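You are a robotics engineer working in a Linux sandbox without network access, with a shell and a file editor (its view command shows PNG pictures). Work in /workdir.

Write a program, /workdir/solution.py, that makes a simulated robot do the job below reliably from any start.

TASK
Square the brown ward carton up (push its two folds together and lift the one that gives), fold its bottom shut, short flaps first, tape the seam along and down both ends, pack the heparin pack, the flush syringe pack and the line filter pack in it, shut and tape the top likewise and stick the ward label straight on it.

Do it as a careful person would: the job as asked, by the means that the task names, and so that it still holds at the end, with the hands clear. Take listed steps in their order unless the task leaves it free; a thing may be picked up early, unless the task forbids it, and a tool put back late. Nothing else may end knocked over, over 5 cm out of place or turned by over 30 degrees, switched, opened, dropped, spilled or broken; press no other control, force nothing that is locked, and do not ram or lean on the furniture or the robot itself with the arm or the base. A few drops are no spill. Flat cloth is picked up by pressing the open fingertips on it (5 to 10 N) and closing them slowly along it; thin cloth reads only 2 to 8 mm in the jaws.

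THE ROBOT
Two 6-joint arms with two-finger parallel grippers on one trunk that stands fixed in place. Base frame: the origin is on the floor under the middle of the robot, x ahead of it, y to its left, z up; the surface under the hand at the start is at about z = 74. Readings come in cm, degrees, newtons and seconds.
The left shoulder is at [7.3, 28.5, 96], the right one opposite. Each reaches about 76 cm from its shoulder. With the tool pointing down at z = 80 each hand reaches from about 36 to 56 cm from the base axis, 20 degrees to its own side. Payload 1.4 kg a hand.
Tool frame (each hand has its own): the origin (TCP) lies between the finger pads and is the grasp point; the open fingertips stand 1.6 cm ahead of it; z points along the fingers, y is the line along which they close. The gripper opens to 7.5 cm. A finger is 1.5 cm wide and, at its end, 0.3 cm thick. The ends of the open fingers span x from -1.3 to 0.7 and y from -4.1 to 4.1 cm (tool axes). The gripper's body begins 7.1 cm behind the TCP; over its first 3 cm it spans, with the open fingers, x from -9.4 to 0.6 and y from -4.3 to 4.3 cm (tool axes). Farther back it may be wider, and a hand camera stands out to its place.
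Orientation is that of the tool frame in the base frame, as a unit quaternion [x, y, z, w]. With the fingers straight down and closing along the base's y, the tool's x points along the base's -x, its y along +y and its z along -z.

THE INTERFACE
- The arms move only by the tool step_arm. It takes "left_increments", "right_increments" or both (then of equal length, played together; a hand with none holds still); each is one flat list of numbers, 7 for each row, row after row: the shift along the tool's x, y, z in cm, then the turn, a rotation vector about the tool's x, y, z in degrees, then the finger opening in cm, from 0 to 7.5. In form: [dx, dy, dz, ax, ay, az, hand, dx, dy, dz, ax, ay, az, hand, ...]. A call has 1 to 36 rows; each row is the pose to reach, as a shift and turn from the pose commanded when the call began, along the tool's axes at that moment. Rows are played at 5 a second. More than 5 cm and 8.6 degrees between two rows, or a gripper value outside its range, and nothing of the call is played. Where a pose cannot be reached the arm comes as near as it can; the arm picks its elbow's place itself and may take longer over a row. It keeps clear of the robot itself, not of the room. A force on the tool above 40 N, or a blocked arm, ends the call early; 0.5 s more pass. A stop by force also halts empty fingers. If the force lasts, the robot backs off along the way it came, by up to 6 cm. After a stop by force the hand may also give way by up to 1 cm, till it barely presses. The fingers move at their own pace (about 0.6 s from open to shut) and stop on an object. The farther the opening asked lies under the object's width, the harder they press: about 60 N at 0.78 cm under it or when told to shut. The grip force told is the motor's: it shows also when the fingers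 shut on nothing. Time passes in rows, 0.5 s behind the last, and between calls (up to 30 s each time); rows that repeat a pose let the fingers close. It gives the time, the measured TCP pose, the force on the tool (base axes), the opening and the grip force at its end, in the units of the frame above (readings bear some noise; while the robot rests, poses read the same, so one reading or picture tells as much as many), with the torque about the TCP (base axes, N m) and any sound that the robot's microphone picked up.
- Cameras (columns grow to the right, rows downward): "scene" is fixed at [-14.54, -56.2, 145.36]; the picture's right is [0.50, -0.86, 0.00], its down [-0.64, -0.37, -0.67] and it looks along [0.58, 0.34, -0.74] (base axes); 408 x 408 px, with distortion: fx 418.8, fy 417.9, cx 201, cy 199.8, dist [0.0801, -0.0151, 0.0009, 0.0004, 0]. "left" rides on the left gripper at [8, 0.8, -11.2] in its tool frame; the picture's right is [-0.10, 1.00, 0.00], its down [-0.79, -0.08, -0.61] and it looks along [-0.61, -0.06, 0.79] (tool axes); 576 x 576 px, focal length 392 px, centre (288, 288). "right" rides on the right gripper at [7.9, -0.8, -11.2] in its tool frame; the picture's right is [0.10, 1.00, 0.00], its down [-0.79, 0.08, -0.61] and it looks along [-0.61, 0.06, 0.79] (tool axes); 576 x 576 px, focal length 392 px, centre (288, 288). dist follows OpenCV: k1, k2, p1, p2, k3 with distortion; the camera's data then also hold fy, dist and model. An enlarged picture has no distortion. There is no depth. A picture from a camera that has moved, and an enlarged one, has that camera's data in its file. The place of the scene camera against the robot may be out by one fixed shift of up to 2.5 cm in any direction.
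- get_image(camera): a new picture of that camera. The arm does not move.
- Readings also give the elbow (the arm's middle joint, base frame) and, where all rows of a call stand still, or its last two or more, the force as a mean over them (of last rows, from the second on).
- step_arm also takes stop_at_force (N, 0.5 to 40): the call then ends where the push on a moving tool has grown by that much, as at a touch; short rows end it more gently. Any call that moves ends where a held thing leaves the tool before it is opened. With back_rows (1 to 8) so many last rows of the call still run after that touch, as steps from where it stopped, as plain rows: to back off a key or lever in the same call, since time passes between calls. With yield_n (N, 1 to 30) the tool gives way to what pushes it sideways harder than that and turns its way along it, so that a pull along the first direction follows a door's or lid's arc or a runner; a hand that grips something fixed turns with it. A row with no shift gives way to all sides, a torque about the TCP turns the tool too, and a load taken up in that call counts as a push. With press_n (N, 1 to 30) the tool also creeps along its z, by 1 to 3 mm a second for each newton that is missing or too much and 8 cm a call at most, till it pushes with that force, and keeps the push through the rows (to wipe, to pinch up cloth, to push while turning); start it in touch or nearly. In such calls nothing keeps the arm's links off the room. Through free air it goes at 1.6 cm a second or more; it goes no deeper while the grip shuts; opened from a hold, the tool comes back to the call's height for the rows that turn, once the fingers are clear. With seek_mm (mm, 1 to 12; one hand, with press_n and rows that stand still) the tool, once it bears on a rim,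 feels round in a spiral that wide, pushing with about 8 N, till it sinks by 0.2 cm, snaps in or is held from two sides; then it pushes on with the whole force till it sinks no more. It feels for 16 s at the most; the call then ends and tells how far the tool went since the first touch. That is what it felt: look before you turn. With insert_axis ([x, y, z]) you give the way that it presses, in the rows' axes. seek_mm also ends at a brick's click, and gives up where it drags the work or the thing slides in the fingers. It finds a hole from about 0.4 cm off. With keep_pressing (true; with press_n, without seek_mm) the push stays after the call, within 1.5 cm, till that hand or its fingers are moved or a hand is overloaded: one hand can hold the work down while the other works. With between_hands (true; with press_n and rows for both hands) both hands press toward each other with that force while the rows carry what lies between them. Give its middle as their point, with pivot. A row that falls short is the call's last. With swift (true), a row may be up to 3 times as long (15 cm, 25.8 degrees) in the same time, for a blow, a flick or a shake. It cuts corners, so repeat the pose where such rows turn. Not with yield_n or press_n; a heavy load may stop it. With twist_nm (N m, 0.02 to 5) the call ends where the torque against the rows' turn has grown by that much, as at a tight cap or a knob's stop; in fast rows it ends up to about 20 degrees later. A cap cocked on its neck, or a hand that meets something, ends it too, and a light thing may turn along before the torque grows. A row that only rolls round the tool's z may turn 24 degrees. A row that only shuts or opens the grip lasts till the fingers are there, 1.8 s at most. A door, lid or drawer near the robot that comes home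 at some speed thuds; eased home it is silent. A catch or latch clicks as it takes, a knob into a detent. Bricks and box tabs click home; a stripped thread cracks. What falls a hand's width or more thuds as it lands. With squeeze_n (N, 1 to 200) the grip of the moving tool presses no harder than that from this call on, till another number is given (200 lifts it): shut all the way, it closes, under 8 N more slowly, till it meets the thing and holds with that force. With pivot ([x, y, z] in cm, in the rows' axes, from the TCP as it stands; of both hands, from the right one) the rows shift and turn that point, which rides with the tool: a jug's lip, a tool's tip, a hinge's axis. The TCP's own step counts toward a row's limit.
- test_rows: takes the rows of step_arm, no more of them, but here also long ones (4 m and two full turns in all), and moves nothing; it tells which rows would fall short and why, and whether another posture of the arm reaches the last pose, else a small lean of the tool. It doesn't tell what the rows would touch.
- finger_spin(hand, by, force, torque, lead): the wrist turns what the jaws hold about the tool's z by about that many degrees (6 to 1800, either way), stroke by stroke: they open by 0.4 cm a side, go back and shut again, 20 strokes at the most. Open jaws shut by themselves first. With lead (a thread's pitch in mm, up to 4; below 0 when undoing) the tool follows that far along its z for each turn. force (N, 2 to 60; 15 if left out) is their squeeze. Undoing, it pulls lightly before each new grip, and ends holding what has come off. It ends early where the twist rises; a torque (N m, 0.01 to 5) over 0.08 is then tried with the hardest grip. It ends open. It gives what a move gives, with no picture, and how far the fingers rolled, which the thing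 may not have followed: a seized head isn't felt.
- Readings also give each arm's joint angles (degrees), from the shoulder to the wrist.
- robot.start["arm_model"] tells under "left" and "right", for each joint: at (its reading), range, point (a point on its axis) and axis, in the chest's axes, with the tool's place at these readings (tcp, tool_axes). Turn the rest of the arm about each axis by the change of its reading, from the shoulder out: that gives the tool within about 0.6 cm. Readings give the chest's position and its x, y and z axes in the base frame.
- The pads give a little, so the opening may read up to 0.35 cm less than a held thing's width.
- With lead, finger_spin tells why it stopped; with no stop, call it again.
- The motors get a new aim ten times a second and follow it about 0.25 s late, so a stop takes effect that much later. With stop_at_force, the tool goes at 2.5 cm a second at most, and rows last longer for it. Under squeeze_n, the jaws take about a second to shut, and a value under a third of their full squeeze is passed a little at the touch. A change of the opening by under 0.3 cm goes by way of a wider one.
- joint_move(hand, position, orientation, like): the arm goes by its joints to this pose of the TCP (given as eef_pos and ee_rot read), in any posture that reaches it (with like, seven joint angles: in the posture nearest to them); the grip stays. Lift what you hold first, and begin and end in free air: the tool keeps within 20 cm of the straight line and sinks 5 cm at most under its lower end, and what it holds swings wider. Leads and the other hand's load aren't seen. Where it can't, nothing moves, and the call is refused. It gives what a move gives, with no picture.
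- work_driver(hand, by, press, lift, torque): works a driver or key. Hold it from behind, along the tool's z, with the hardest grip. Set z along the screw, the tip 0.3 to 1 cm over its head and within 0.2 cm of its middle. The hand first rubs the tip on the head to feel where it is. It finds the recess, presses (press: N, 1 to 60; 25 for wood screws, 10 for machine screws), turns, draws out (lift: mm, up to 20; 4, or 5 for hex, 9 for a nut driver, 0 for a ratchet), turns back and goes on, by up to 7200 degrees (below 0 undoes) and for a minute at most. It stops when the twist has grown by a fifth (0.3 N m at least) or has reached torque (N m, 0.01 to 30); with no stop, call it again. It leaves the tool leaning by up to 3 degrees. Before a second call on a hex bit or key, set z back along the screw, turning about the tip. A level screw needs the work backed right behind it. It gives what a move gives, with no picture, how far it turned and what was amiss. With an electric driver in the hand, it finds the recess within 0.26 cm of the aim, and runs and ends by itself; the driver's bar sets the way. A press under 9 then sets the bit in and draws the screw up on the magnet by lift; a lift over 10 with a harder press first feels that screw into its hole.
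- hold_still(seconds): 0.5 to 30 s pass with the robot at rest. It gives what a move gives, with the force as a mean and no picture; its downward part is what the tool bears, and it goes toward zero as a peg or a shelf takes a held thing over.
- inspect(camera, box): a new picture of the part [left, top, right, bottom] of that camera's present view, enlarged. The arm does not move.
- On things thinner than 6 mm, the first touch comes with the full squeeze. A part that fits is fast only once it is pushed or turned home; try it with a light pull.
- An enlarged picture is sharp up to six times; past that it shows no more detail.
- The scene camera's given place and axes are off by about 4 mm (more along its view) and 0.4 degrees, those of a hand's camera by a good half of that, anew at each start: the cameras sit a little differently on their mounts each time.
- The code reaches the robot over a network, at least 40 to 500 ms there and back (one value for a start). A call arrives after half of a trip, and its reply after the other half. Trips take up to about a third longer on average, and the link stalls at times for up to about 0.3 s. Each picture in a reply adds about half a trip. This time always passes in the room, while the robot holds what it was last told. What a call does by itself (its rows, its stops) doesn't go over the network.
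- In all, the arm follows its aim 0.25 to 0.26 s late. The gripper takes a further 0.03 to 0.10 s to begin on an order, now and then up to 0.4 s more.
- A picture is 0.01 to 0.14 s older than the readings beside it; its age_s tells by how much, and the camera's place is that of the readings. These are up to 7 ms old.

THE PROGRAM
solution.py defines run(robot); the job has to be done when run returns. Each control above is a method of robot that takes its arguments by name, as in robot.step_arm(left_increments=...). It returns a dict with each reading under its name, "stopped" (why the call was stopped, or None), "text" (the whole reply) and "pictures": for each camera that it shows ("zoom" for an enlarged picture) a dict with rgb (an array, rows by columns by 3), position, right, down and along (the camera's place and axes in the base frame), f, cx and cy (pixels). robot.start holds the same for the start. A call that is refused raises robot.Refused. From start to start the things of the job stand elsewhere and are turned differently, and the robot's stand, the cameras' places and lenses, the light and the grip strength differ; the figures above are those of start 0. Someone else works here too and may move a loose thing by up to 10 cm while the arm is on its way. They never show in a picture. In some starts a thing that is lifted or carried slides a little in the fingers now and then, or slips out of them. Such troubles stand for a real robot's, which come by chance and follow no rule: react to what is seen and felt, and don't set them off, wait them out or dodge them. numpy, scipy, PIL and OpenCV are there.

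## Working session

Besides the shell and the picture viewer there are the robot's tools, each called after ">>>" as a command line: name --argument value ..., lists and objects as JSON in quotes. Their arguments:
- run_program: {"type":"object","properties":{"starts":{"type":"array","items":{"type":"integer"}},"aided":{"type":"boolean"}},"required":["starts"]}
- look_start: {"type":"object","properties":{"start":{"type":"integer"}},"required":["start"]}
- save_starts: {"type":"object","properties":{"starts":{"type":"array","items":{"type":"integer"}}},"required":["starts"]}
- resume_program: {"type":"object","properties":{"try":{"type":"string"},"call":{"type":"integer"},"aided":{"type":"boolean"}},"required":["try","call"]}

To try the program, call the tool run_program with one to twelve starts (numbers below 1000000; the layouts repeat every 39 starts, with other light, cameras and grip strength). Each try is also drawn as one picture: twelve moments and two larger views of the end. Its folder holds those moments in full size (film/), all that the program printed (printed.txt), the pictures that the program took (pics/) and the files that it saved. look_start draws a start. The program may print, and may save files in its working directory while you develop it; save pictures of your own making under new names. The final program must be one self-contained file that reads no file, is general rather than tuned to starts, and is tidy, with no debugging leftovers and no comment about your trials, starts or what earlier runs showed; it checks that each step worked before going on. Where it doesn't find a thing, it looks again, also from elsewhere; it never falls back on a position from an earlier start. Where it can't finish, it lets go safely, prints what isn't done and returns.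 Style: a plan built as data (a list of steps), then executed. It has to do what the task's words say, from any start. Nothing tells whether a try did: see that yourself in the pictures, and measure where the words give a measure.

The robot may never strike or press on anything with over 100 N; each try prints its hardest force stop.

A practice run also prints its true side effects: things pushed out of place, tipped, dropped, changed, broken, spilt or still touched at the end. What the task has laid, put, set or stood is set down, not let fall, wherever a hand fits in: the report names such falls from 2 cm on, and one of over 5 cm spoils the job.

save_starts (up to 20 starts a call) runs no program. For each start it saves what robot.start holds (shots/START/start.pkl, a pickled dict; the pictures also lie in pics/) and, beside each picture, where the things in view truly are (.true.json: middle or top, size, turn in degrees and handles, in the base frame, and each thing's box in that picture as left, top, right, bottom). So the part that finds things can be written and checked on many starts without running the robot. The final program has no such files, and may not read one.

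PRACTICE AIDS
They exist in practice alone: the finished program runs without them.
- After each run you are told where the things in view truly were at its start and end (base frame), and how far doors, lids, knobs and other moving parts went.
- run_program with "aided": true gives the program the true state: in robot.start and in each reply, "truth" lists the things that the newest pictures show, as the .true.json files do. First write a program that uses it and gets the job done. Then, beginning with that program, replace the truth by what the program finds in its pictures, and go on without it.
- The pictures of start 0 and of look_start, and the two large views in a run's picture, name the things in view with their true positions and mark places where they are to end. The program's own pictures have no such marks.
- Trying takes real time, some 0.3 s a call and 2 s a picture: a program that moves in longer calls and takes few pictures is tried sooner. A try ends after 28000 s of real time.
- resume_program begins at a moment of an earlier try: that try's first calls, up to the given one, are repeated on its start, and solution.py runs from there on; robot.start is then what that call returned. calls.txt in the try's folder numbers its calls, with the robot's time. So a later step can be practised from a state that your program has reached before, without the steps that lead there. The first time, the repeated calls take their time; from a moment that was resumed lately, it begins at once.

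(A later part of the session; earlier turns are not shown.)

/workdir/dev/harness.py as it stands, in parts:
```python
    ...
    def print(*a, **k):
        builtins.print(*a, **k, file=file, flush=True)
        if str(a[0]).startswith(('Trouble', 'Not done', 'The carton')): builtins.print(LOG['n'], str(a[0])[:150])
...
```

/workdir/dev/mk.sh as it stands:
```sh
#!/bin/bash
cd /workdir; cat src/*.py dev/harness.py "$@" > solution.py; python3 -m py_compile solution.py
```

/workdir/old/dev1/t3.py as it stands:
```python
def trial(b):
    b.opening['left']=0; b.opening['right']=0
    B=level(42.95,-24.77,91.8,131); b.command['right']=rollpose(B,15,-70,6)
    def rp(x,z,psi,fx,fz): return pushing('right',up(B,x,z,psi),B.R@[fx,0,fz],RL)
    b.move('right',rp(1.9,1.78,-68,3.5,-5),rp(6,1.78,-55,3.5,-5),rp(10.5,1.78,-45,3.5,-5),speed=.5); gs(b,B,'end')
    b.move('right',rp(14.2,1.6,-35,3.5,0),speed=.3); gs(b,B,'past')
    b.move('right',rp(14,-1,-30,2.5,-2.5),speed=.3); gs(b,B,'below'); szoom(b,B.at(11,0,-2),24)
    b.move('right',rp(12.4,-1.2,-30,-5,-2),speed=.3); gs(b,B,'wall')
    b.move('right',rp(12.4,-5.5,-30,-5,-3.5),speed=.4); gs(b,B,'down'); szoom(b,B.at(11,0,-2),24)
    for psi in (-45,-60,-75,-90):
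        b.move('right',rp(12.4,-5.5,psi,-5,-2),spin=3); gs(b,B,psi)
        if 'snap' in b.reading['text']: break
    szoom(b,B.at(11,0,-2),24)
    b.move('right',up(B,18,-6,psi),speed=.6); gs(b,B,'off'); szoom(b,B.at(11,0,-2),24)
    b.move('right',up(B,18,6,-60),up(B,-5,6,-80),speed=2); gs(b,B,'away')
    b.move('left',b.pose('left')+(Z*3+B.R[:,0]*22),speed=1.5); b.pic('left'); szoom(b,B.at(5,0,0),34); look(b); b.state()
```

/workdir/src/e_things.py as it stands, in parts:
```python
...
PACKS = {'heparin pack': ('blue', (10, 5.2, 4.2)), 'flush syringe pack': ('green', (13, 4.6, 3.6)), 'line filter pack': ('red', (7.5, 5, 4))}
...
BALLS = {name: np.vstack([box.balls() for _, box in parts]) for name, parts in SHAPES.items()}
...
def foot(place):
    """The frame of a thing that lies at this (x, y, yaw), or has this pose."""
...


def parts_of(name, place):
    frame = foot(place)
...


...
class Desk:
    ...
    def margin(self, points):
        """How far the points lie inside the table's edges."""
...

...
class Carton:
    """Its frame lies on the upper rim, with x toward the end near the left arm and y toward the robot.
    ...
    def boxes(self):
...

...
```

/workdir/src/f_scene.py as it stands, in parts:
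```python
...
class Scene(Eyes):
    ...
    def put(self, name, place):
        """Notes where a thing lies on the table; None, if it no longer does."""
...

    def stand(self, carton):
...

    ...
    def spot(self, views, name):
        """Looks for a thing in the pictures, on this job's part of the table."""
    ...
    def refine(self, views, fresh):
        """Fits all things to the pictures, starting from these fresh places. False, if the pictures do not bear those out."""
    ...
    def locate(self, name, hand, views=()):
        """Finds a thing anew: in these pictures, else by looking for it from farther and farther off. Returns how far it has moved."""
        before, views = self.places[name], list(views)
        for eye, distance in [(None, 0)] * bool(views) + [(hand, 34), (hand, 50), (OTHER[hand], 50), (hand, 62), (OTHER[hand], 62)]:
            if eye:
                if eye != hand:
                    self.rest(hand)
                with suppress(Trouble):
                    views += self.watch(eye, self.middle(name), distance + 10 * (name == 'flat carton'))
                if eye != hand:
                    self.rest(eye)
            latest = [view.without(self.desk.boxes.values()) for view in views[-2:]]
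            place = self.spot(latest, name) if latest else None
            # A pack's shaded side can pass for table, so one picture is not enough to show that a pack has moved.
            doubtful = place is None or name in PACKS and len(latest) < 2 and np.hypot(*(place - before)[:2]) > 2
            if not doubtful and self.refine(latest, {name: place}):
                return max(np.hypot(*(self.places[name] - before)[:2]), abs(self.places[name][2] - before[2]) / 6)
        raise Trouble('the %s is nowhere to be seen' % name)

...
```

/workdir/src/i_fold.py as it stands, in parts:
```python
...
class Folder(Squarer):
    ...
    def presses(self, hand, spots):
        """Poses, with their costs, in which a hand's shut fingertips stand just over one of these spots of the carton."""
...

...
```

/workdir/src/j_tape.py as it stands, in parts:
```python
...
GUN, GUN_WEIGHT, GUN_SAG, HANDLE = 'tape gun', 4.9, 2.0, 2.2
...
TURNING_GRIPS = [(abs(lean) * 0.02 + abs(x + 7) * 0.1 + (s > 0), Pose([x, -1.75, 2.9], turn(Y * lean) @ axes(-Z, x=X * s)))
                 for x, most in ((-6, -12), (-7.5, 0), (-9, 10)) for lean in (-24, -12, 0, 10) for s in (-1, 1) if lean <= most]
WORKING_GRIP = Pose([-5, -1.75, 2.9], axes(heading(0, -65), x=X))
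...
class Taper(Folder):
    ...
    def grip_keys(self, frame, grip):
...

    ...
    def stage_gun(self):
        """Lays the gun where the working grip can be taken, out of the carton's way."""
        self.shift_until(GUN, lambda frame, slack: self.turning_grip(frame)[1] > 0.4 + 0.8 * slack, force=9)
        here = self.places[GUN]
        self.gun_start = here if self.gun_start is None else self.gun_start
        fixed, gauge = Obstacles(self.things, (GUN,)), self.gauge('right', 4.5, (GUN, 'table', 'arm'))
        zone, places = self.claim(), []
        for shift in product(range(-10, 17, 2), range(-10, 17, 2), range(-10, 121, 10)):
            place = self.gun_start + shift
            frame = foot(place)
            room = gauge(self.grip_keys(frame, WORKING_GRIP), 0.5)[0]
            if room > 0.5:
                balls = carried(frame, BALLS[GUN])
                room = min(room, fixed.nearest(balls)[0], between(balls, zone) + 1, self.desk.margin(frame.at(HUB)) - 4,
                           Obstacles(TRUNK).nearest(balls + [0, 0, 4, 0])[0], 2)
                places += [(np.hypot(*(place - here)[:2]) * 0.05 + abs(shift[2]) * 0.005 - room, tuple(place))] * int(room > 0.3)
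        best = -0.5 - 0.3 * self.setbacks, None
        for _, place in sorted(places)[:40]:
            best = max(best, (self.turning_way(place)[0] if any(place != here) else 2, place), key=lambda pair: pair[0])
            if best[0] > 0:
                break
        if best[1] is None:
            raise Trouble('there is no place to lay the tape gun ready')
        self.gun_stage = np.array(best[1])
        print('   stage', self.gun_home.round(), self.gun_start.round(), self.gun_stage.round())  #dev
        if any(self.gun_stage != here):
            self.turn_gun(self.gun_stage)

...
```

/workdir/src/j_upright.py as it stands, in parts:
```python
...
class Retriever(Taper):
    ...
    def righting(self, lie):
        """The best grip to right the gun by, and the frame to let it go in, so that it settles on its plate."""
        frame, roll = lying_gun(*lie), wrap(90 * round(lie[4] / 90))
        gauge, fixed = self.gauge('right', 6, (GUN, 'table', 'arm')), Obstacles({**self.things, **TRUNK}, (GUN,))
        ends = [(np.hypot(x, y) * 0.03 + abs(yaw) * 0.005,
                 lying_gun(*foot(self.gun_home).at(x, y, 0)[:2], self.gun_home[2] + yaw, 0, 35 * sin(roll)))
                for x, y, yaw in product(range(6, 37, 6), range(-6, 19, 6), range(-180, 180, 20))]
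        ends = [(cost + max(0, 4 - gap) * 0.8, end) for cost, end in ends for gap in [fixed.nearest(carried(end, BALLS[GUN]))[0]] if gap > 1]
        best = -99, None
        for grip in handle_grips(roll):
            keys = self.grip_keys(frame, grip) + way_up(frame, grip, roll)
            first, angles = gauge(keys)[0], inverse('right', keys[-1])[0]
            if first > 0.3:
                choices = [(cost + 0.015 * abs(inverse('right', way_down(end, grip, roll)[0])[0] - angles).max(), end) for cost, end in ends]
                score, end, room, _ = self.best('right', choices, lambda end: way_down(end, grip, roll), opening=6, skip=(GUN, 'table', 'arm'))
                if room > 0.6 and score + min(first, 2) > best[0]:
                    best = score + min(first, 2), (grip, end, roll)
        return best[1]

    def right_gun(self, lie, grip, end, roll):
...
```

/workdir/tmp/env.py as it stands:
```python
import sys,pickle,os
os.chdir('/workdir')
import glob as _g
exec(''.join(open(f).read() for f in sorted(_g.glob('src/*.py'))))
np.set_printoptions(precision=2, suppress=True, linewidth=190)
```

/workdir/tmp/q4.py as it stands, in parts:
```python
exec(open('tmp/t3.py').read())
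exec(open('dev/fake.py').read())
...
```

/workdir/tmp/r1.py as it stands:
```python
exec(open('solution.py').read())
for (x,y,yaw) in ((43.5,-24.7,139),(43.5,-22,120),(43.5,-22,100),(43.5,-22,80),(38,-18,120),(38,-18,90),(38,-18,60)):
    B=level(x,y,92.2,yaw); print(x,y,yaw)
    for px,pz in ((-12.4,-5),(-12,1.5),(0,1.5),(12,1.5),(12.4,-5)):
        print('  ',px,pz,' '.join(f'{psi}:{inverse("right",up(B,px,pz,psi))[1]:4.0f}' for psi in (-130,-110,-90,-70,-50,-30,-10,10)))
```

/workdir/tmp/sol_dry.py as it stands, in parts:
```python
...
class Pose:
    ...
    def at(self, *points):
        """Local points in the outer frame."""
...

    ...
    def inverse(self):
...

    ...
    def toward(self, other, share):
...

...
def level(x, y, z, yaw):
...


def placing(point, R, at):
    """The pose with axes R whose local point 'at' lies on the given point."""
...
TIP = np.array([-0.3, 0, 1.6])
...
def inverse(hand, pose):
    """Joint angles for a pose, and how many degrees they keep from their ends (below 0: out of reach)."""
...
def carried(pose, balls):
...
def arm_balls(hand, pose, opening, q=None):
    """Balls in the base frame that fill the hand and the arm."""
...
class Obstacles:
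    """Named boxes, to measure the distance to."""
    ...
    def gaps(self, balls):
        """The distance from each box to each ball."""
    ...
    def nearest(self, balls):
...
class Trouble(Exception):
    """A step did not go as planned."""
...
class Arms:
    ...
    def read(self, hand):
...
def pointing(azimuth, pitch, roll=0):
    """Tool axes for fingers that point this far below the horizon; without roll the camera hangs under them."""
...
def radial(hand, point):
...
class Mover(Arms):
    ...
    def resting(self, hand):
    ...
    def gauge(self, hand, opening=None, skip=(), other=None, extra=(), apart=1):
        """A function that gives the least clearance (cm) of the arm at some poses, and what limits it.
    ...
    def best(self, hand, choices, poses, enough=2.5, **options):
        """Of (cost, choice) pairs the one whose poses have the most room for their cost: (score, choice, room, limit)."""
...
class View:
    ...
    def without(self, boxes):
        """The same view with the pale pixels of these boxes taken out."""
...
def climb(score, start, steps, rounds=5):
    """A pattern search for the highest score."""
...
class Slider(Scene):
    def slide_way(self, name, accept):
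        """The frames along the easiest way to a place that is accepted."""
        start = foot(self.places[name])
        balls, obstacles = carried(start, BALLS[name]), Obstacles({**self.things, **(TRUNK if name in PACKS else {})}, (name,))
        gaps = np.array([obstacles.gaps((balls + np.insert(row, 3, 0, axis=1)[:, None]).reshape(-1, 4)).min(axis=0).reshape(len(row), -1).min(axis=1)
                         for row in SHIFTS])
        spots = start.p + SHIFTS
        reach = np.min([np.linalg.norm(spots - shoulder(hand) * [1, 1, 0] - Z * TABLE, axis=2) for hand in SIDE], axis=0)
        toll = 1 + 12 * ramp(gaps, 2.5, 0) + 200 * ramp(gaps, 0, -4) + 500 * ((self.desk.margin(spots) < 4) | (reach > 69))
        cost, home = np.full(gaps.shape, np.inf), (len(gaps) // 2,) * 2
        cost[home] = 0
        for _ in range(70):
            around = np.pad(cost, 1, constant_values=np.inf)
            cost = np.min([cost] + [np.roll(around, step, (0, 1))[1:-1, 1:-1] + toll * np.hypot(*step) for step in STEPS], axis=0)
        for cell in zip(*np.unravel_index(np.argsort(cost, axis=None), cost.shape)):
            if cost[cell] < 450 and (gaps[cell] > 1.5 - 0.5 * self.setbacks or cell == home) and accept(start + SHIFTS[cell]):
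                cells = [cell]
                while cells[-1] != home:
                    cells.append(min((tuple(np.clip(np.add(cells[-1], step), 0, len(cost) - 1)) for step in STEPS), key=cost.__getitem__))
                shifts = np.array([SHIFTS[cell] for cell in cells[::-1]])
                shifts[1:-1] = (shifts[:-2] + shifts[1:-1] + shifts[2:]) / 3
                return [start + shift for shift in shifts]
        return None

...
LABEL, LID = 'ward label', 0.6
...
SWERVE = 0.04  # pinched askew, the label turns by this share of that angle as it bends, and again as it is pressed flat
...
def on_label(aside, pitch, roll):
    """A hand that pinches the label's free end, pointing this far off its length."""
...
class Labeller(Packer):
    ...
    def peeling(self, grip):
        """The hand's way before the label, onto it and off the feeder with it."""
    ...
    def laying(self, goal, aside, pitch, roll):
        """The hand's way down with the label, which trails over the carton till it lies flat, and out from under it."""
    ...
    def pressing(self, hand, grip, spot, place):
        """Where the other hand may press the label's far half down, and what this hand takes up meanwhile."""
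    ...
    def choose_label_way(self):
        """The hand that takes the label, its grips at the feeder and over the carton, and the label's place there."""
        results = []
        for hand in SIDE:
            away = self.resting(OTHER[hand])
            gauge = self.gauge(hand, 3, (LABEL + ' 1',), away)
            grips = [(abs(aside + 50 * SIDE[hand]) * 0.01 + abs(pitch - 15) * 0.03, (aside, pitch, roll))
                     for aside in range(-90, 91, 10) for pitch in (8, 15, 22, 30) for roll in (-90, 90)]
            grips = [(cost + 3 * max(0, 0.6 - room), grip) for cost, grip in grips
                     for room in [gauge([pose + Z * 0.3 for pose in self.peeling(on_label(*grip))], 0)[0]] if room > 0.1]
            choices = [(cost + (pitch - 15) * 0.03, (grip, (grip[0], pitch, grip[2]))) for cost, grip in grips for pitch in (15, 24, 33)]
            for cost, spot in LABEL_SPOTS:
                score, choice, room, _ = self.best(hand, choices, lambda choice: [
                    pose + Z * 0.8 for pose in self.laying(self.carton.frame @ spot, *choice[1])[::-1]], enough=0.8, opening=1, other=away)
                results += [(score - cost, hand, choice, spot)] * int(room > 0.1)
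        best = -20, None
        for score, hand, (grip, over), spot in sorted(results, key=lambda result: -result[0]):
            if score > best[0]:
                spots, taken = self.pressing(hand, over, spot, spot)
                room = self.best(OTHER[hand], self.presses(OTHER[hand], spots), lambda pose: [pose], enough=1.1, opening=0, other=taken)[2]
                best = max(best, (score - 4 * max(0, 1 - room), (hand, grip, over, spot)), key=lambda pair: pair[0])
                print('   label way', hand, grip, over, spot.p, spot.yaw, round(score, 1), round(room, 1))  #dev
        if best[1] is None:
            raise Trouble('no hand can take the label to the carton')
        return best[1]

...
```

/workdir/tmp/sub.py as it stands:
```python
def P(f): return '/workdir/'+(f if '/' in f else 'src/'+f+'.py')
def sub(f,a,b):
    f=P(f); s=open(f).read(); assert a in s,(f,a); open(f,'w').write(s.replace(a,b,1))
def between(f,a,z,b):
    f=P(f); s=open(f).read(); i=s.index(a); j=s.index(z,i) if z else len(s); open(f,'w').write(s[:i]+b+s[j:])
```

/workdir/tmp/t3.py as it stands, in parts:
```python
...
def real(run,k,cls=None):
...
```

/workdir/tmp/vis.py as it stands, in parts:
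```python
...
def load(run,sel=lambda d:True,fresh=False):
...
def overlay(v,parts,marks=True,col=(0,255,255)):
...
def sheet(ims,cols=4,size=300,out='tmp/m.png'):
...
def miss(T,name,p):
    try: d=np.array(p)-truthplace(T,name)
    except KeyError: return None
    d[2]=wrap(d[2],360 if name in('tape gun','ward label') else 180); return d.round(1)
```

```bash
cd /workdir && sed -n 135,146p src/i_fold.py; cat > tmp/q1.py <<'E'
exec(open('tmp/vis.py').read())
V=load('runs/101_start1026',lambda d:735<d['n']<803)
ims=[]
for v in V:
    pl=v.rec['job'][0].get('tape gun')
    print(v.rec['n'],v.hand,pl)
    if v.hand=='right' and pl is not None: ims.append(overlay(v,parts_of('tape gun',pl),False))
sheet(ims[:12],4,340)
E
python3 tmp/q1.py; cat > tmp/q2.py <<'E'
exec(open('tmp/t3.py').read())
j=real('101_start1036',14)
print(j.gun_home,j.gun_start,j.gun_stage,j.desk.border)
j.put(GUN,(21.6,-57.3,28))
f=foot(j.places[GUN])
for dx,dy in ((0,0),(3,3),(6,6),(9,6),(9,0),(12,6)):
    g=f+np.array([dx,dy,0])
    out=[]
    for s in (-1,1):
        grips=[(c,k) for c,k in TURNING_GRIPS if k.R[0,0]*s>0]
        out.append(j.best('right',grips,lambda k:j.grip_keys(g,k),opening=5,skip=(GUN,'table','arm'))[2:])
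    print(dx,dy,out,j.gauge('right',4.5,(GUN,'table'))(j.grip_keys(g,WORKING_GRIP)),Obstacles(j.things,(GUN,)).nearest(carried(g,BALLS[GUN])),j.desk.margin(g.p))
E
python3 tmp/q2.py
```

```text
        for wall in ('outer', 'inner'):
            if self.carton.folds[wall] < 37 and self.twist_room(self.carton, wall) < 0.4 + self.setbacks:
                self.straighten(site)
            self.work_flap(wall, 37, self.twist)

    def presses(self, hand, spots):
        """Poses, with their costs, in which a hand's shut fingertips stand just over one of these spots of the carton."""
        frame = self.carton.frame
        return [(cost + 0.15 * k, placing(frame.at(spot) + Z * 1.2, R, TIP)) for k, spot in enumerate(spots)
                for cost, R in postures(hand, frame.p, np.arange(-60, 31, 10) * SIDE[hand], range(20, 71, 10), range(-90, 91, 30))]

    def hold_down(self, hand, spots, force, **options):
745 right [  4.05 -53.34 -28.87]
748 right [  4.68 -53.3  -30.15]
756 right [  4.89 -48.41 -33.93]
759 right [  8.37 -55.53  79.99]
763 right [  9.22 -55.09  96.97]
772 right [  4.89 -48.41 -34.79]
775 left [  3.97 -50.14 -16.74]
777 right [  3.97 -50.14 -16.74]
780 right [  3.97 -50.14 -16.74]
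784 right [  4.12 -50.66 -18.66]
795 right [  4.05 -53.34 -28.87]
798 right [  4.28 -53.45 -28.55]
801 right [  8.76 -58.57  86.01]
[ 25.41 -55.68 -40.96] [ 25.14 -55.69 -41.05] [ 33.14 -49.69  18.95] -31.4673150682363
0 0 [(np.float64(-1.108717201639756), 'other work'), (np.float64(-4.1510684699041605), 'other work')] (np.float64(-5.272670504288197), 'other work') (np.float64(-7.6), 'other work') 20.701317372556446
3 3 [(np.float64(2.197810694979546), 'other work'), (np.float64(-2.1456446664928848), 'other work')] (np.float64(-4.581193981098243), 'other work') (np.float64(-3.8800204011680557), 'other work') 20.63442583929961
6 6 [(np.float64(4.300000000000011), 'other work'), (np.float64(0.7401113582183747), 'other work')] (np.float64(-2.446071933909787), 'other work') (np.float64(0.3620929309788514), 'other work') 20.567534306042774
9 6 [(np.float64(4.524035512436442), 'other work'), (np.float64(1.188839195184015), 'other work')] (np.float64(-0.2915695012079156), 'other work') (np.float64(2.516595363680723), 'other work') 22.655145205487813
9 0 [(np.float64(4.300000000000011), 'other work'), (np.float64(-0.546924714173241), 'other work')] (np.float64(-3.20862368864559), 'other work') (np.float64(-1.6586264352093445), 'other work') 26.964150070891556
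12 6 [(np.float64(4.760135542118025), 'right base'), (np.float64(2.309436186691955), 'other work')] (np.float64(1.5506788742000346), 'other work') (np.float64(4.671097796382599), 'other work') 24.742756104932845
```

View /workdir/tmp/m.png

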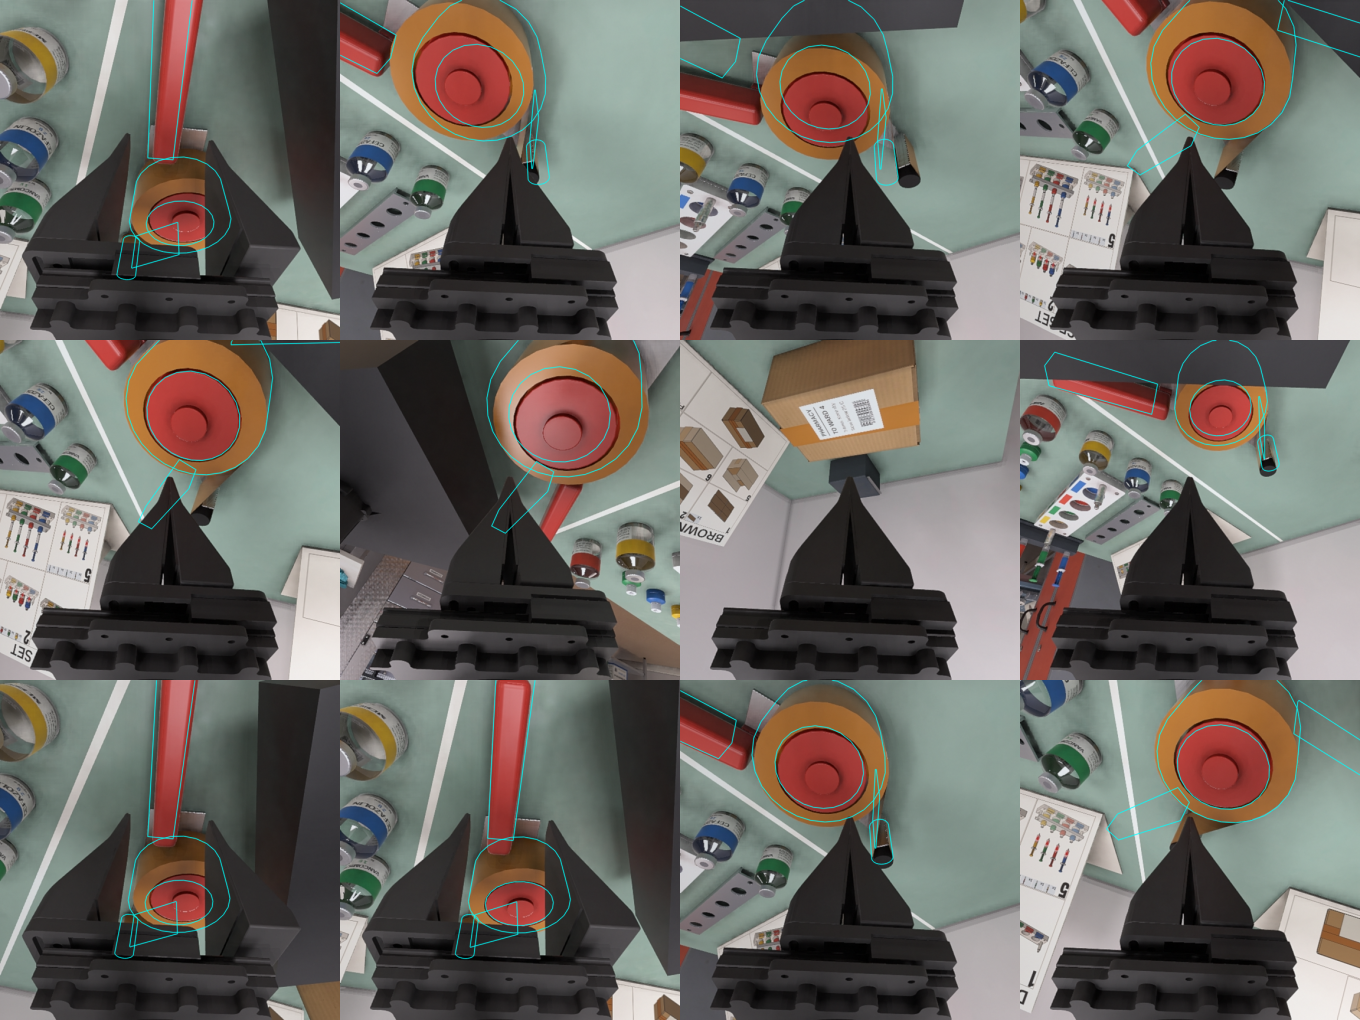

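```bash
cd /workdir && cat > tmp/q2.py <<'E'
exec(open('tmp/vis.py').read())
V=load('runs/101_start1026',lambda d:d['n'] in (756,780,795,798))
L=load('runs/101_start1038',lambda d:641<d['n']<690)
for v in L: print(v.rec['n'],v.hand,v.rec['job'][0]['ward label'])
sheet([v.rgb for v in L[:12]],4,340)
v=V[3]; m=(v.rgb[...,0]>1.9*v.rgb[...,1].astype(float))&(v.rgb[...,0]>50); m[:,125:]=0; m[170:]=0
print(np.percentile(v.light[m],(5,25,50,75,95)), v.colour['red'][m].mean(), v.open[m].mean())
exec(open('tmp/t3.py').read())
for idx in ([0],[3],[2,3],[1]):
    j=real('101_start1026',16); j.put(GUN,(4.3,-53.4,-28.5))
    vs=[V[i].without(j.desk.boxes.values()) for i in idx]
    print(vs[-1].open[m].mean())
    p=j.spot(vs,GUN); ok=j.refine(vs,{GUN:p}); print(idx,p,ok,j.places[GUN])
j=real('101_start1038',15)
grip=(10,15,-90); spot=level(1.5,2.8,LID,90)
goal = spot @ level(0, 0, 0, -SWERVE * grip[0]); aim=goal @ level(0, 0, 0, -SWERVE * grip[0])
found=level(-0.61,2.43,LID,94.5); aim = found.toward(goal, 0.8) @ found.inverse() @ aim
found=level(0.61,2.5,LID,89.35); print(aim.p,aim.yaw)
spots,taken=j.pressing('right',grip,aim,found)
for x in (-3,-2.3,-1.5,0,1.5,2.3,3):
    print(x,[round(j.best('left',[(0,p) for c,p in j.presses('left',[found.at(x,y,0)])],lambda p:[p],opening=0,other=taken,enough=1.5)[2],1) for y in (0.3,2.5,4,4.8)])
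E
python3 tmp/q2.py
```

```text
646 left [  70.25  -24.07 -109.9 ]
650 left [  70.25  -24.07 -109.9 ]
654 left [  70.25  -24.07 -109.9 ]
660 left [  70.25  -24.07 -109.9 ]
666 left [  70.25  -24.07 -109.9 ]
668 right [  70.25  -24.07 -109.9 ]
669 left [  70.25  -24.07 -109.9 ]
671 right [  70.25  -24.07 -109.9 ]
673 left [  70.25  -24.07 -109.9 ]
676 right [  72.76  -25.11 -106.75]
678 right [  72.76  -25.11 -106.75]
681 left [  72.76  -25.11 -106.75]
684 right [  72.76  -25.11 -106.75]
687 left [  72.76  -25.11 -106.75]
[-1.33 -1.17 -0.97 -0.4  -0.35] 0.633487 1.0
0.82794136
[0] [  8.31 -55.66  81.  ] False [  4.3 -53.4 -28.5]
1.0
[3] [  8.73 -58.82  86.  ] True [  8.75 -58.77  86.26]
1.0
[2, 3] [  4.5  -53.77 -30.  ] True [  4.52 -53.8  -28.64]
0.84538954
[1] [  4.21 -50.65 -19.  ] True [  4.25 -50.88 -18.61]
[3.21 2.95 0.6 ] 85.28000000000016
-3 [np.float64(-0.2), np.float64(-0.5), np.float64(-0.8), np.float64(-0.9)]
-2.3 [np.float64(-0.3), np.float64(-0.6), np.float64(-0.9), np.float64(-1.0)]
-1.5 [np.float64(-0.5), np.float64(-0.8), np.float64(-1.1), np.float64(-1.1)]
0 [np.float64(-0.8), np.float64(-1.0), np.float64(-1.2), np.float64(-1.3)]
1.5 [np.float64(-1.1), np.float64(-1.2), np.float64(-1.1), np.float64(-1.0)]
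2.3 [np.float64(-1.2), np.float64(-1.1), np.float64(-0.9), np.float64(-0.9)]
3 [np.float64(-1.1), np.float64(-1.1), np.float64(-0.7), np.float64(-0.8)]
```

View /workdir/tmp/m.png

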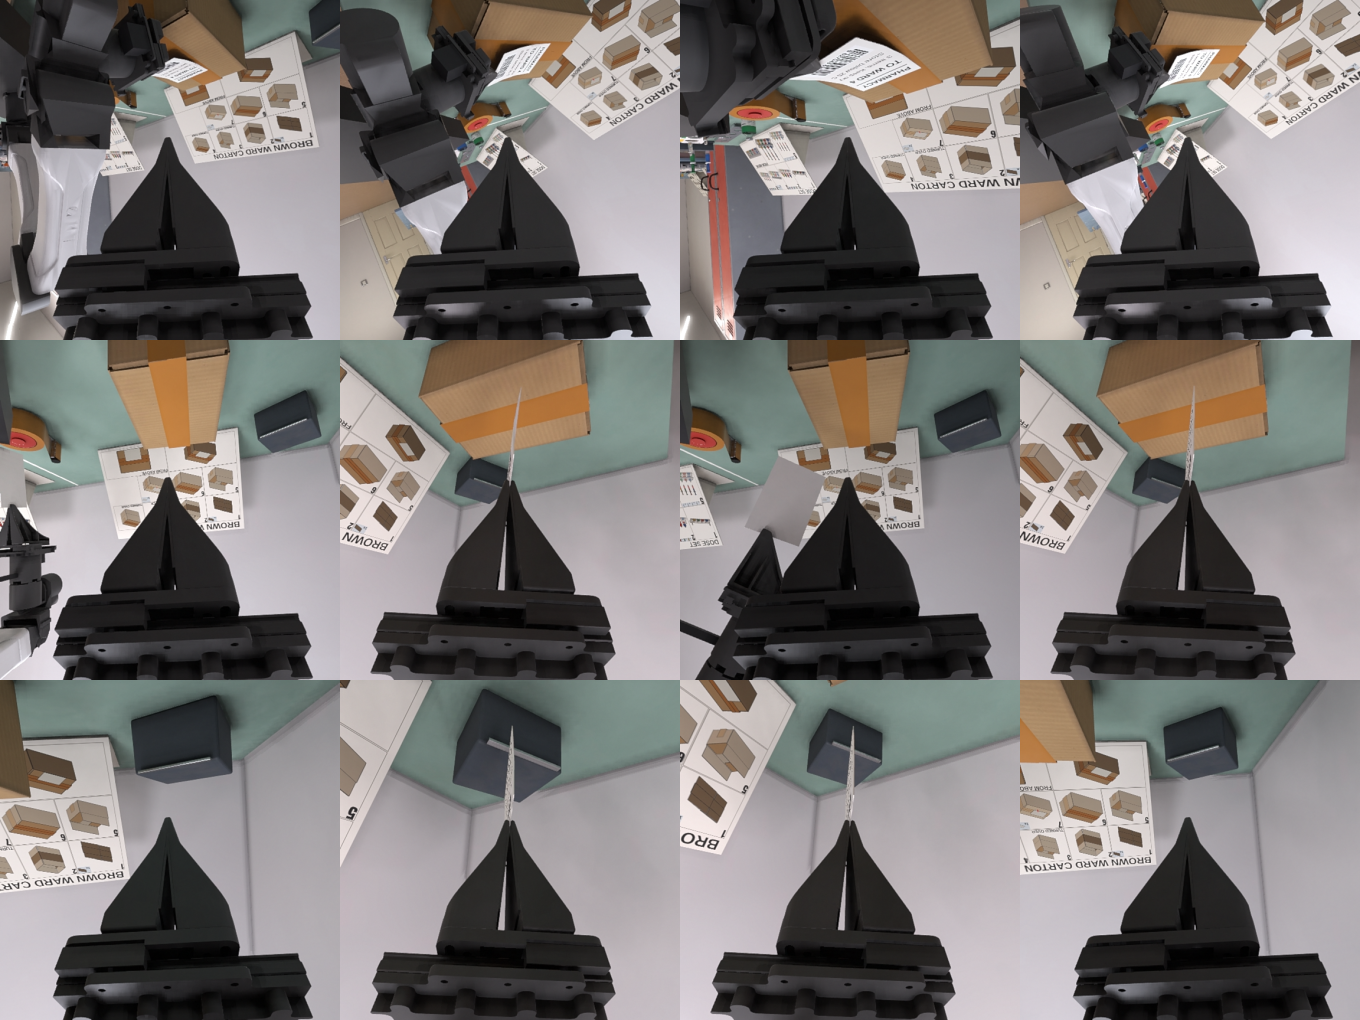

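```bash
cd /workdir && cat > tmp/q2.py <<'E'
exec(open('tmp/t3.py').read())
j=real('101_start1038',15)
found=level(0.61,2.5,LID,89.35)
for pitch in (15,33):
  for aim in (level(3.21,2.95,LID,85.3),):
    spots,taken=j.pressing('right',(10,pitch,-90),aim,found)
    for x in (-2.3,-1.5,0):
        print(pitch,x,[(round(float(r[2]),1),r[3][:9]) for y in (-4,-2.7,-1.2,0.3) for r in [j.best('left',[(0,p) for c,p in j.presses('left',[found.at(x,y,0)])],lambda p:[p],opening=0,other=taken,enough=1.5)]])
hand='right'; gauge = j.gauge(hand, 3, (LABEL + ' 1',), j.resting('left'))
print(j.places[LABEL])
for roll in (-90,90):
  for pitch in (15,22,30,38):
    print(roll,pitch,[(a,round(float(r[0]),1),r[1][:6]) for a in range(0,71,10) for r in [gauge([pose + Z * 0.3 for pose in j.peeling(on_label(a,pitch,roll))])]])
E
python3 tmp/q2.py; grep -h "label way\|  hold .*" runs/10[01]_*/log.txt | grep -A1 "label way" | grep -B1 hold | grep -v '^--' | cut -c1-140
```

```text
15 -2.3 [(0.2, 'arm'), (0.1, 'arm'), (-0.1, 'arm'), (-0.3, 'arm')]
15 -1.5 [(0.1, 'arm'), (-0.0, 'arm'), (-0.3, 'arm'), (-0.5, 'arm')]
15 0 [(-0.2, 'arm'), (-0.4, 'arm'), (-0.6, 'arm'), (-0.8, 'arm')]
33 -2.3 [(-0.1, 'arm'), (-0.3, 'arm'), (-0.4, 'arm'), (-0.5, 'arm')]
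33 -1.5 [(-0.3, 'arm'), (-0.3, 'arm'), (-0.6, 'arm'), (-0.7, 'arm')]
33 0 [(-0.4, 'arm'), (-0.7, 'arm'), (-0.8, 'arm'), (-0.9, 'arm')]
[  71.49  -23.99 -109.35]
-90 15 [(0, -2.1, 'carton'), (10, -2.5, 'carton'), (20, -2.8, 'carton'), (30, -3.2, 'carton'), (40, -3.2, 'carton'), (50, -3.2, 'carton'), (60, -2.2, 'carton'), (70, -2.3, 'leafle')]
-90 22 [(0, -0.5, 'carton'), (10, -0.5, 'carton'), (20, -1.2, 'carton'), (30, -1.6, 'carton'), (40, -1.7, 'carton'), (50, -1.6, 'carton'), (60, -1.4, 'carton'), (70, -1.7, 'leafle')]
-90 30 [(0, 1.2, 'carton'), (10, 1.2, 'carton'), (20, 0.0, 'carton'), (30, -1.7, 'carton'), (40, -1.5, 'carton'), (50, -1.5, 'carton'), (60, -1.5, 'carton'), (70, -2.9, 'reach')]
-90 38 [(0, 1.7, 'ward l'), (10, 1.7, 'ward l'), (20, 0.5, 'carton'), (30, -1.0, 'carton'), (40, -1.1, 'carton'), (50, -1.1, 'carton'), (60, -1.1, 'carton'), (70, -3.7, 'reach')]
90 15 [(0, -2.8, 'carton'), (10, -3.2, 'carton'), (20, -3.2, 'carton'), (30, -3.2, 'carton'), (40, -2.1, 'carton'), (50, -2.1, 'carton'), (60, -2.1, 'carton'), (70, -2.1, 'carton')]
90 22 [(0, -1.5, 'carton'), (10, -1.6, 'carton'), (20, -1.6, 'carton'), (30, -1.6, 'carton'), (40, -1.2, 'carton'), (50, -0.5, 'carton'), (60, -0.5, 'carton'), (70, -0.9, 'leafle')]
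90 30 [(0, -1.7, 'carton'), (10, -1.5, 'carton'), (20, -1.5, 'carton'), (30, -1.5, 'carton'), (40, -1.1, 'carton'), (50, 1.2, 'carton'), (60, 0.7, 'ward l'), (70, -0.6, 'leafle')]
90 38 [(0, -1.1, 'carton'), (10, -1.1, 'carton'), (20, -1.1, 'carton'), (30, -1.1, 'carton'), (40, -0.5, 'carton'), (50, 1.5, 'ward l'), (60, 0.9, 'ward l'), (70, -0.1, 'leafle')]
   label way left (-50, 15, -90) (-50, 15, -90) [ 0.  -2.8  0.6] 90.0 0.8 1.2
   hold [-0.52 -1.08  0.6 ] [-0.22 -0.6  -0.77] (np.float64(1.1782563429244004), 'carton outer flap')
   label way right (30, 15, -90) (30, 15, -90) [0.  2.8 0.6] 90.0 0.5 1.1
   hold [-1.2   0.96  0.6 ] [-0.66  0.39 -0.64] (np.float64(1.149252746149895), 'carton inner flap')
   label way right (20, 15, -90) (20, 15, -90) [0.  2.8 0.6] 90.0 0.4 1.0
   hold [-1.07  0.57  0.6 ] [-0.55  0.67 -0.5 ] (np.float64(1.1219842097738877), 'carton inner flap')
   label way right (50, 22, -90) (50, 24, -90) [ 0.  -2.8  0.6] 90.0 0.3 1.1
   hold [-1.66 -5.15  0.6 ] [-0.71  0.29 -0.64] (np.float64(1.0392684913851395), 'arm')
   label way right (40, 15, -90) (40, 15, -90) [ 0.  -2.8  0.6] 90.0 0.6 1.2
   hold [-1.78 -4.52  0.6 ] [-0.6   0.22 -0.77] (np.float64(1.166705812518535), 'arm')
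   label way left (-10, 15, -90) (-10, 15, -90) [0.  2.8 0.6] 90.0 0.3 1.2
   hold [-0.66  4.22  0.6 ] [-0.26 -0.59 -0.77] (np.float64(1.1765561851363315), 'carton inner flap')
   label way right (40, 30, -90) (40, 24, -90) [ 0.  -2.8  0.6] 90.0 -0.3 0.9
   hold [-1.79 -4.97  0.6 ] [-0.72  0.27 -0.64] (np.float64(0.8015635870046666), 'arm')
   label way right (40, 30, -90) (40, 15, -90) [0.  2.8 0.6] 90.0 0.2 1.1
   hold [-1.63  0.71  0.6 ] [-0.65  0.4  -0.64] (np.float64(1.149588253755314), 'carton inner flap')
   label way right (20, 15, -90) (20, 15, -90) [ 0.  -2.8  0.6] 90.0 0.4 1.1
   hold [-1.78 -5.3   0.6 ] [-0.67  0.55 -0.5 ] (np.float64(0.8635433845964892), 'arm')
   label way right (40, 22, -90) (40, 15, -90) [0.  2.8 0.6] 90.0 0.4 1.2
   hold [-1.63  0.73  0.6 ] [-0.66  0.39 -0.64] (np.float64(1.150485541781923), 'carton inner flap')
   label way right (60, 15, -90) (60, 24, -90) [ 0.  -2.8  0.6] 90.0 0.4 1.2
   hold [-1.51 -4.6   0.6 ] [-0.63  0.11 -0.77] (np.float64(1.1021856823325504), 'arm')
   label way right (30, 30, -90) (30, 15, -90) [1.5 2.8 0.6] 90.0 -0.1 1.2
   hold [0.4  1.07 0.6 ] [-0.58  0.5  -0.64] (np.float64(1.150015374551884), 'carton inner flap')
   label way right (50, 15, -90) (50, 24, -90) [ 0.  -2.8  0.6] 90.0 0.5 1.1
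   hold [-1.24 -5.21  0.6 ] [-0.66  0.39 -0.64] (np.float64(1.1508598163698145), 'carton outer flap')
   label way right (20, 15, -90) (20, 15, -90) [0.  2.8 0.6] 90.0 0.4 1.1
   hold [-1.1   0.59  0.6 ] [-0.56  0.52 -0.64] (np.float64(1.149968685519611), 'arm')
   label way right (40, 15, -90) (40, 15, -90) [0.  2.8 0.6] 90.0 0.6 1.1
   hold [-1.55  1.4   0.6 ] [-0.66  0.39 -0.64] (np.float64(1.1492010775167476), 'carton inner flap')
   label way right (30, 15, -90) (30, 15, -90) [0.  2.8 0.6] 90.0 0.5 1.0
   hold [-1.07 -5.34  0.6 ] [-0.65  0.4  -0.64] (np.float64(1.083026265117462), 'reach')
   label way right (30, 15, -90) (30, 15, -90) [1.5 2.8 0.6] 90.0 0.3 1.1
   hold [-0.31  1.13  0.6 ] [-0.66  0.39 -0.64] (np.float64(0.9935862676166634), 'arm')
   label way right (10, 30, -90) (10, 24, -90) [-1.5  2.8  0.6] 90.0 -0.8 0.5
   hold [ 3.  -5.7  0.6] [-0.7   0.3  -0.64] (np.float64(1.808418736980053), 'carton outer wall')
   label way right (40, 30, -90) (40, 15, -90) [0.  2.8 0.6] 90.0 0.2 1.2
   hold [-1.44  1.1   0.6 ] [-0.6   0.24 -0.77] (np.float64(1.0814565996844863), 'reach')
   label way right (50, 15, -90) (50, 24, -90) [ 0.  -2.8  0.6] 90.0 0.5 1.2
   hold [-1.18 -4.37  0.6 ] [-0.66  0.38 -0.64] (np.float64(1.155594839838824), 'carton outer flap')
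   label way right (10, 15, -90) (10, 15, -90) [-1.5  1.5  0.6] 90.0 -0.6 0.4
   hold [0.86 0.6  0.6 ] [-0.58  0.74 -0.34] (np.float64(0.5164111320791351), 'arm')
   label way right (40, 15, -90) (40, 15, -90) [0.  2.8 0.6] 90.0 0.6 1.2
   hold [-1.07  1.2   0.6 ] [-0.66  0.4  -0.64] (np.float64(1.1520339026418323), 'carton inner flap')
   label way left (0, 15, -90) (0, 15, -90) [ 0.  -2.8  0.6] 90.0 0.2 1.0
   hold [-2.2  -4.37  0.6 ] [-0.3  -0.57 -0.77] (np.float64(1.0587948079645004), 'carton outer flap')
```

```bash
cd /workdir && cat > tmp/q2.py <<'E'
exec(open('tmp/t3.py').read())
j=real('101_start1038',15)
fr=j.carton.frame
for shift in ((0,0),(0,0.8),(-4,0),(1.5,0),(0,-5.6)):
  found=level(0.61+shift[0],2.5+shift[1],LID,89.35); aim=level(3.21+shift[0],2.95+shift[1],LID,85.3)
  for pitch in (8,15):
    spots,taken=j.pressing('right',(10,pitch,-90),aim,found)
    way=j.laying(fr@aim,10,pitch,-90)
    for nm,tk in (('all',taken),('low',np.vstack([arm_balls('right',p,1.2) for p in way[2:]])),('one',arm_balls('right',way[2],1.2))):
      g=j.gauge('left',0,other=tk); out=[]
      for x,y in ((-2.3,0.3),(-1.5,-1.2)):
        f=lambda v:g([placing(fr.at(found.at(x,y,0))+Z*1.2,pointing(radial('left',fr.p)+v[0],v[1],v[2]),TIP)])[0]
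        S=sorted(product(range(-90,41,10),range(10,91,10),range(-150,181,30)),key=lambda v:-f(v))
        r,v=climb(f,S[0],(5,5,15),3); out.append((round(float(f(S[0])),1),S[0],round(float(r),1),v.round()))
      print(shift,pitch,nm,out)
      if shift!=(0,0): break
E
python3 tmp/q2.py
```

```text
(0, 0) 8 all [(-0.1, (-50, 20, -30), -0.1, array([-50.,  20., -30.])), (-0.1, (-50, 40, -150), -0.0, array([ -50.,   38., -142.]))]
(0, 0) 8 low [(-0.1, (-60, 10, 30), 0.1, array([-65.,  14.,  38.])), (0.1, (-50, 30, -120), 0.1, array([ -50.,   30., -124.]))]
(0, 0) 8 one [(-0.1, (-60, 10, 30), 0.1, array([-65.,  14.,  38.])), (0.1, (-50, 30, -120), 0.1, array([ -50.,   30., -124.]))]
(0, 0) 15 all [(-0.3, (-50, 20, -30), -0.3, array([-49.,  20., -30.])), (-0.3, (-40, 30, -120), -0.2, array([ -42.,   30., -120.]))]
(0, 0) 15 low [(-0.2, (-40, 30, -120), -0.1, array([ -44.,   29., -105.])), (-0.1, (-50, 30, -120), -0.1, array([ -48.,   28., -116.]))]
(0, 0) 15 one [(-0.2, (-40, 30, -120), -0.1, array([ -44.,   29., -105.])), (-0.1, (-40, 40, -150), -0.0, array([ -38.,   44., -154.]))]
(0, 0.8) 8 all [(-0.1, (-40, 30, -120), -0.0, array([ -45.,   36., -135.])), (-0.1, (-50, 30, -120), 0.0, array([ -48.,   32., -120.]))]
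(0, 0.8) 15 all [(-0.3, (-50, 20, -30), -0.3, array([-51.,  21., -30.])), (-0.2, (-40, 30, -120), -0.2, array([ -46.,   32., -128.]))]
(-4, 0) 8 all [(-0.5, (40, 20, 120), -0.5, array([ 40.,  20., 112.])), (-0.5, (-40, 30, -120), -0.5, array([ -39.,   30., -109.]))]
(-4, 0) 15 all [(-0.9, (-30, 30, -120), -0.7, array([ -35.,   36., -131.])), (-0.7, (-40, 30, -120), -0.6, array([ -40.,   34., -131.]))]
(1.5, 0) 8 all [(0.2, (-50, 40, -150), 0.2, array([ -50.,   39., -150.])), (0.2, (-50, 30, -120), 0.3, array([ -51.,   30., -112.]))]
(1.5, 0) 15 all [(-0.1, (-50, 40, -150), -0.0, array([ -50.,   36., -142.])), (-0.1, (-50, 30, -120), -0.0, array([ -51.,   31., -112.]))]
(0, -5.6) 8 all [(-0.3, (-20, 40, -120), -0.3, array([ -20.,   40., -124.])), (-0.2, (-50, 20, 30), -0.2, array([-50.,  20.,  34.]))]
(0, -5.6) 15 all [(-0.7, (-30, 40, -150), -0.7, array([ -30.,   40., -150.])), (-0.5, (-30, 40, -120), -0.5, array([ -30.,   40., -124.]))]
```

```bash
cd /workdir && cat src/k_turn.py; cat > tmp/e1.py <<'E'
from sub import *
sub('f_scene',"""            # A pack's shaded side can pass for table, so one picture is not enough to show that a pack has moved.
            doubtful = place is None or name in PACKS and len(latest) < 2 and np.hypot(*(place - before)[:2]) > 2
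""","""            # Shade hides parts of things, so one picture is not enough to show that a thing has turned or a pack has moved.
            doubtful = place is None or len(latest) < 2 and (abs(place[2] - before[2]) > 30 or name in PACKS and np.hypot(*(place - before)[:2]) > 2)
""")
sub('g_slide',"cost[cell] < 450 and","cost[cell] < 450 - 120 * min(gaps[home], 0) and")
sub('m_label','''"""The hand that takes the label, its grips at the feeder and over the carton, and the label's place there."""''',
 '''"""The worth of the best way, and that way: the hand, its grips at the feeder and over the carton, and the label's place there."""''')
sub('m_label',"""        if best[1] is None:
            raise Trouble('no hand can take the label to the carton')
        return best[1]
""","""        return best
""")
E
PYTHONPATH=tmp python3 tmp/e1.py; dev/mk.sh dev/r1.py; cat > tmp/q2.py <<'E'
import sys; R=sys.argv[1]
exec(open('tmp/t3.py').read())
j=real(R,15); here=j.carton; P=print; print=lambda *a,**k:None
P(R,here.values[:3],j.site,j.turn_site,j.pack_site,j.places[LABEL])
for s in ((0,0,0),(-4,0,0),(-4,4,0),(-3,-4,0),(0,0,12),(-4,0,12),(-3,4,12),(0,5,0)):
    t=time.time(); j.stand(Carton(here.values+np.r_[s,np.zeros(5)],here.height)); w,way=j.choose_label_way(); P(s,round(w,1),way and way[:3],round(time.time()-t))
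E
OMP_NUM_THREADS=1 python3 tmp/q2.py 101_start1038 > tmp/o1 & OMP_NUM_THREADS=1 python3 tmp/q2.py 101_start1039; wait; cat tmp/o1
```

```text
# ---------------------------------------------------------------- carrying the carton between both hands

SECTION = np.array([(0, y, z) for y in (-7.7, 7.7) for z in (5.6, -12.8)])
CLAMP_FORCE, CLAMP_OPENING = 7, {'left': 5, 'right': 0}


def axle(place, roll, lift=0):
    """A level frame in the middle of the carton, when that is rolled by this angle from standing on its flaps."""
    return foot(place) + Z * (lift - (SECTION @ turn(X * roll).T)[:, 2].min())


def on_end(hand, frame, R, roll, out):
    """A hand at its end wall. The left one turns the carton with two fingertips; the right one is only a pivot."""
    if hand == 'left':
        return frame @ placing(X * (11.2 + out), turn(X * roll) @ R, np.array([-1, 0, 1.6]))
    return frame @ placing(X * -(11.2 + out), R, TIP)


class Carrier(Retriever):
    def carry(self, start, goal, first, last, force=CLAMP_FORCE):
        """Clamps the carton by its end walls and carries it from start to goal, while rolling it from the first to the last angle."""
        shares = np.linspace(0, 1, 31 if first != last else 16)
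        keys = [(axle(start + (goal - start) * share, first + (last - first) * share, np.interp(share, (0, 0.14, 0.86, 1), (0, 1.5, 1.5, 0))),
                 (last - first) * (share - 0.5)) for share in shares]
        ways = {'left': [(abs(pitch - 33) * 0.03 + abs(roll) * 0.01, turn(X * roll) @ pointing(180, pitch))
                         for pitch in (25, 33, 41) for roll in range(-45, 46, 15)],
                'right': [((1 - pointing(azimuth, pitch)[0, 2]) * 3 + abs(roll) * 0.003, pointing(azimuth, pitch, roll))
                          for azimuth in range(-72, 1, 6) for pitch in range(10, 61, 10) for roll in range(-100, 101, 20)]}

        def poses(hand, R, keys, out):
            return [on_end(hand, frame, R, roll, out) for frame, roll in keys]

        def samples(hand, R):
            return poses(hand, R, keys[::len(keys) // 2], 0) + poses(hand, R, keys[::len(keys) - 1], 3)

        def clamps(*skip):
            sweep = Drum(keys[len(keys) // 2][0] @ Pose(ZERO, turn(Y * 90)), (30, 30, max(2, 20 - np.linalg.norm((goal - start) * [1.2, 1.2, 0.3]))))
            return {hand: self.choose(hand, ways[hand], partial(samples, hand), opening=CLAMP_OPENING[hand], skip=('carton', 'arm', *skip),
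                                      extra={'sweep': sweep}, enough=1.2) for hand in SIDE}

        try:
            chosen = clamps()
        except Trouble:
            zone = np.vstack([arm_balls(hand, pose, CLAMP_OPENING[hand]) for hand, R in clamps('pack').items() for pose in samples(hand, R)])
            self.clear_packs(np.vstack([zone, self.claim()]), self.packs_near(zone))
            chosen = clamps()
        for hand in SIDE:
            self.travel(hand, *poses(hand, chosen[hand], keys[:1], 3), CLAMP_OPENING[hand])
        self.settle(*SIDE, tries=1)
        closing = [(2, 0), (1, 0), (0, 0), (0, 0.25), (0, 0.5), (0, 0.75), (0, 1)]
        script = [(keys[0], *step) for step in closing] + [(key, 0, 1) for key in keys] + [(keys[-1], *step) for step in closing[::-1] + [(3, 0)]]
        self.play({hand: [(pushing(hand, *poses(hand, chosen[hand], [key], out), key[0].R[:, 0] * -SIDE[hand] * force * share), CLAMP_OPENING[hand])
                          for key, out, share in script] for hand in SIDE})
        peek(self, 'carried')  #dev

    def straighten(self, name):
        """Brings the carton to the site of this name, if it stands off it."""
        site = getattr(self, name)
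        for least in (-2.8, -4, -5):
            here, roll = self.carton.values[:3], ROLLS[self.carton.height]
            if np.hypot(*(here - site)[:2]) < 2.5 and least < here[2] - site[2] < 4.5:
                return
            self.carry(here, site, roll, roll)
            self.stand(Carton([*site, *self.carton.values[3:]], self.carton.height))
            self.find_carton()
        raise Trouble('the carton does not stay at its site')

    def turn_over(self):
        """Two quarter turns stand the carton on its taped bottom. One that does not take is repeated with a firmer clamp."""
        force = CLAMP_FORCE
        while self.carton.height != ON_BOTTOM:
            if force > 2 * CLAMP_FORCE:
                raise Trouble('the carton does not turn between the hands')
            self.straighten('turn_site')
            before, roll = self.carton, ROLLS[self.carton.height]
            self.carry(before.values[:3], self.turn_site, roll, roll + 90, force)
            self.stand(Carton([*self.turn_site, 0, 0, 0, 0, 0], ON_BOTTOM if roll else ON_SIDE))
            self.things['carton as it may be'] = Drum(axle(self.turn_site, 90) @ Pose(ZERO, turn(Y * 90)), (25, 25, 22))
            self.find_carton(before)
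            force += 3 * (self.carton.height == before.height)
101_start1039 [ 39.07 -22.75 123.72] [ 39.5 -24.  124. ] [ 39.5 -24.   96. ] [ 36.5 -27.  102. ] [  60.     -8.48 -134.76]
(0, 0, 0) 0.2 ('right', (40, 30, -90), (40, 15, -90)) 3
(-4, 0, 0) 0.2 ('right', (40, 30, -90), (40, 15, -90)) 4
(-4, 4, 0) 0.2 ('right', (40, 30, -90), (40, 15, -90)) 2
(-3, -4, 0) 0.5 ('right', (30, 15, -90), (30, 15, -90)) 4
(0, 0, 12) 0.2 ('right', (40, 30, -90), (40, 15, -90)) 2
(-4, 0, 12) 0.1 ('left', (10, 15, -90), (10, 15, -90)) 4
(-3, 4, 12) 0.2 ('right', (40, 30, -90), (40, 15, -90)) 2
(0, 5, 0) -0.2 ('right', (30, 30, -90), (30, 15, -90)) 1
101_start1038 [ 40.96 -24.04 123.17] [ 41. -24. 124.] [ 41. -24. 108.] [ 36. -25. 102.] [  71.49  -23.99 -109.35]
(0, 0, 0) -2.2 ('right', (10, 30, -90), (10, 15, -90)) 13
(-4, 0, 0) 0.1 ('right', (30, 30, -90), (30, 15, -90)) 2
(-4, 4, 0) 0.2 ('right', (60, 15, -90), (60, 24, -90)) 2
(-3, -4, 0) 0.2 ('right', (40, 30, -90), (40, 15, -90)) 3
(0, 0, 12) -0.3 ('right', (10, 30, -90), (10, 15, -90)) 2
(-4, 0, 12) -0.0 ('right', (20, 30, -90), (20, 15, -90)) 1
(-3, 4, 12) -0.1 ('right', (10, 30, -90), (10, 15, -90)) 2
(0, 5, 0) -0.3 ('right', (60, 30, 90), (60, 33, 90)) 1
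```

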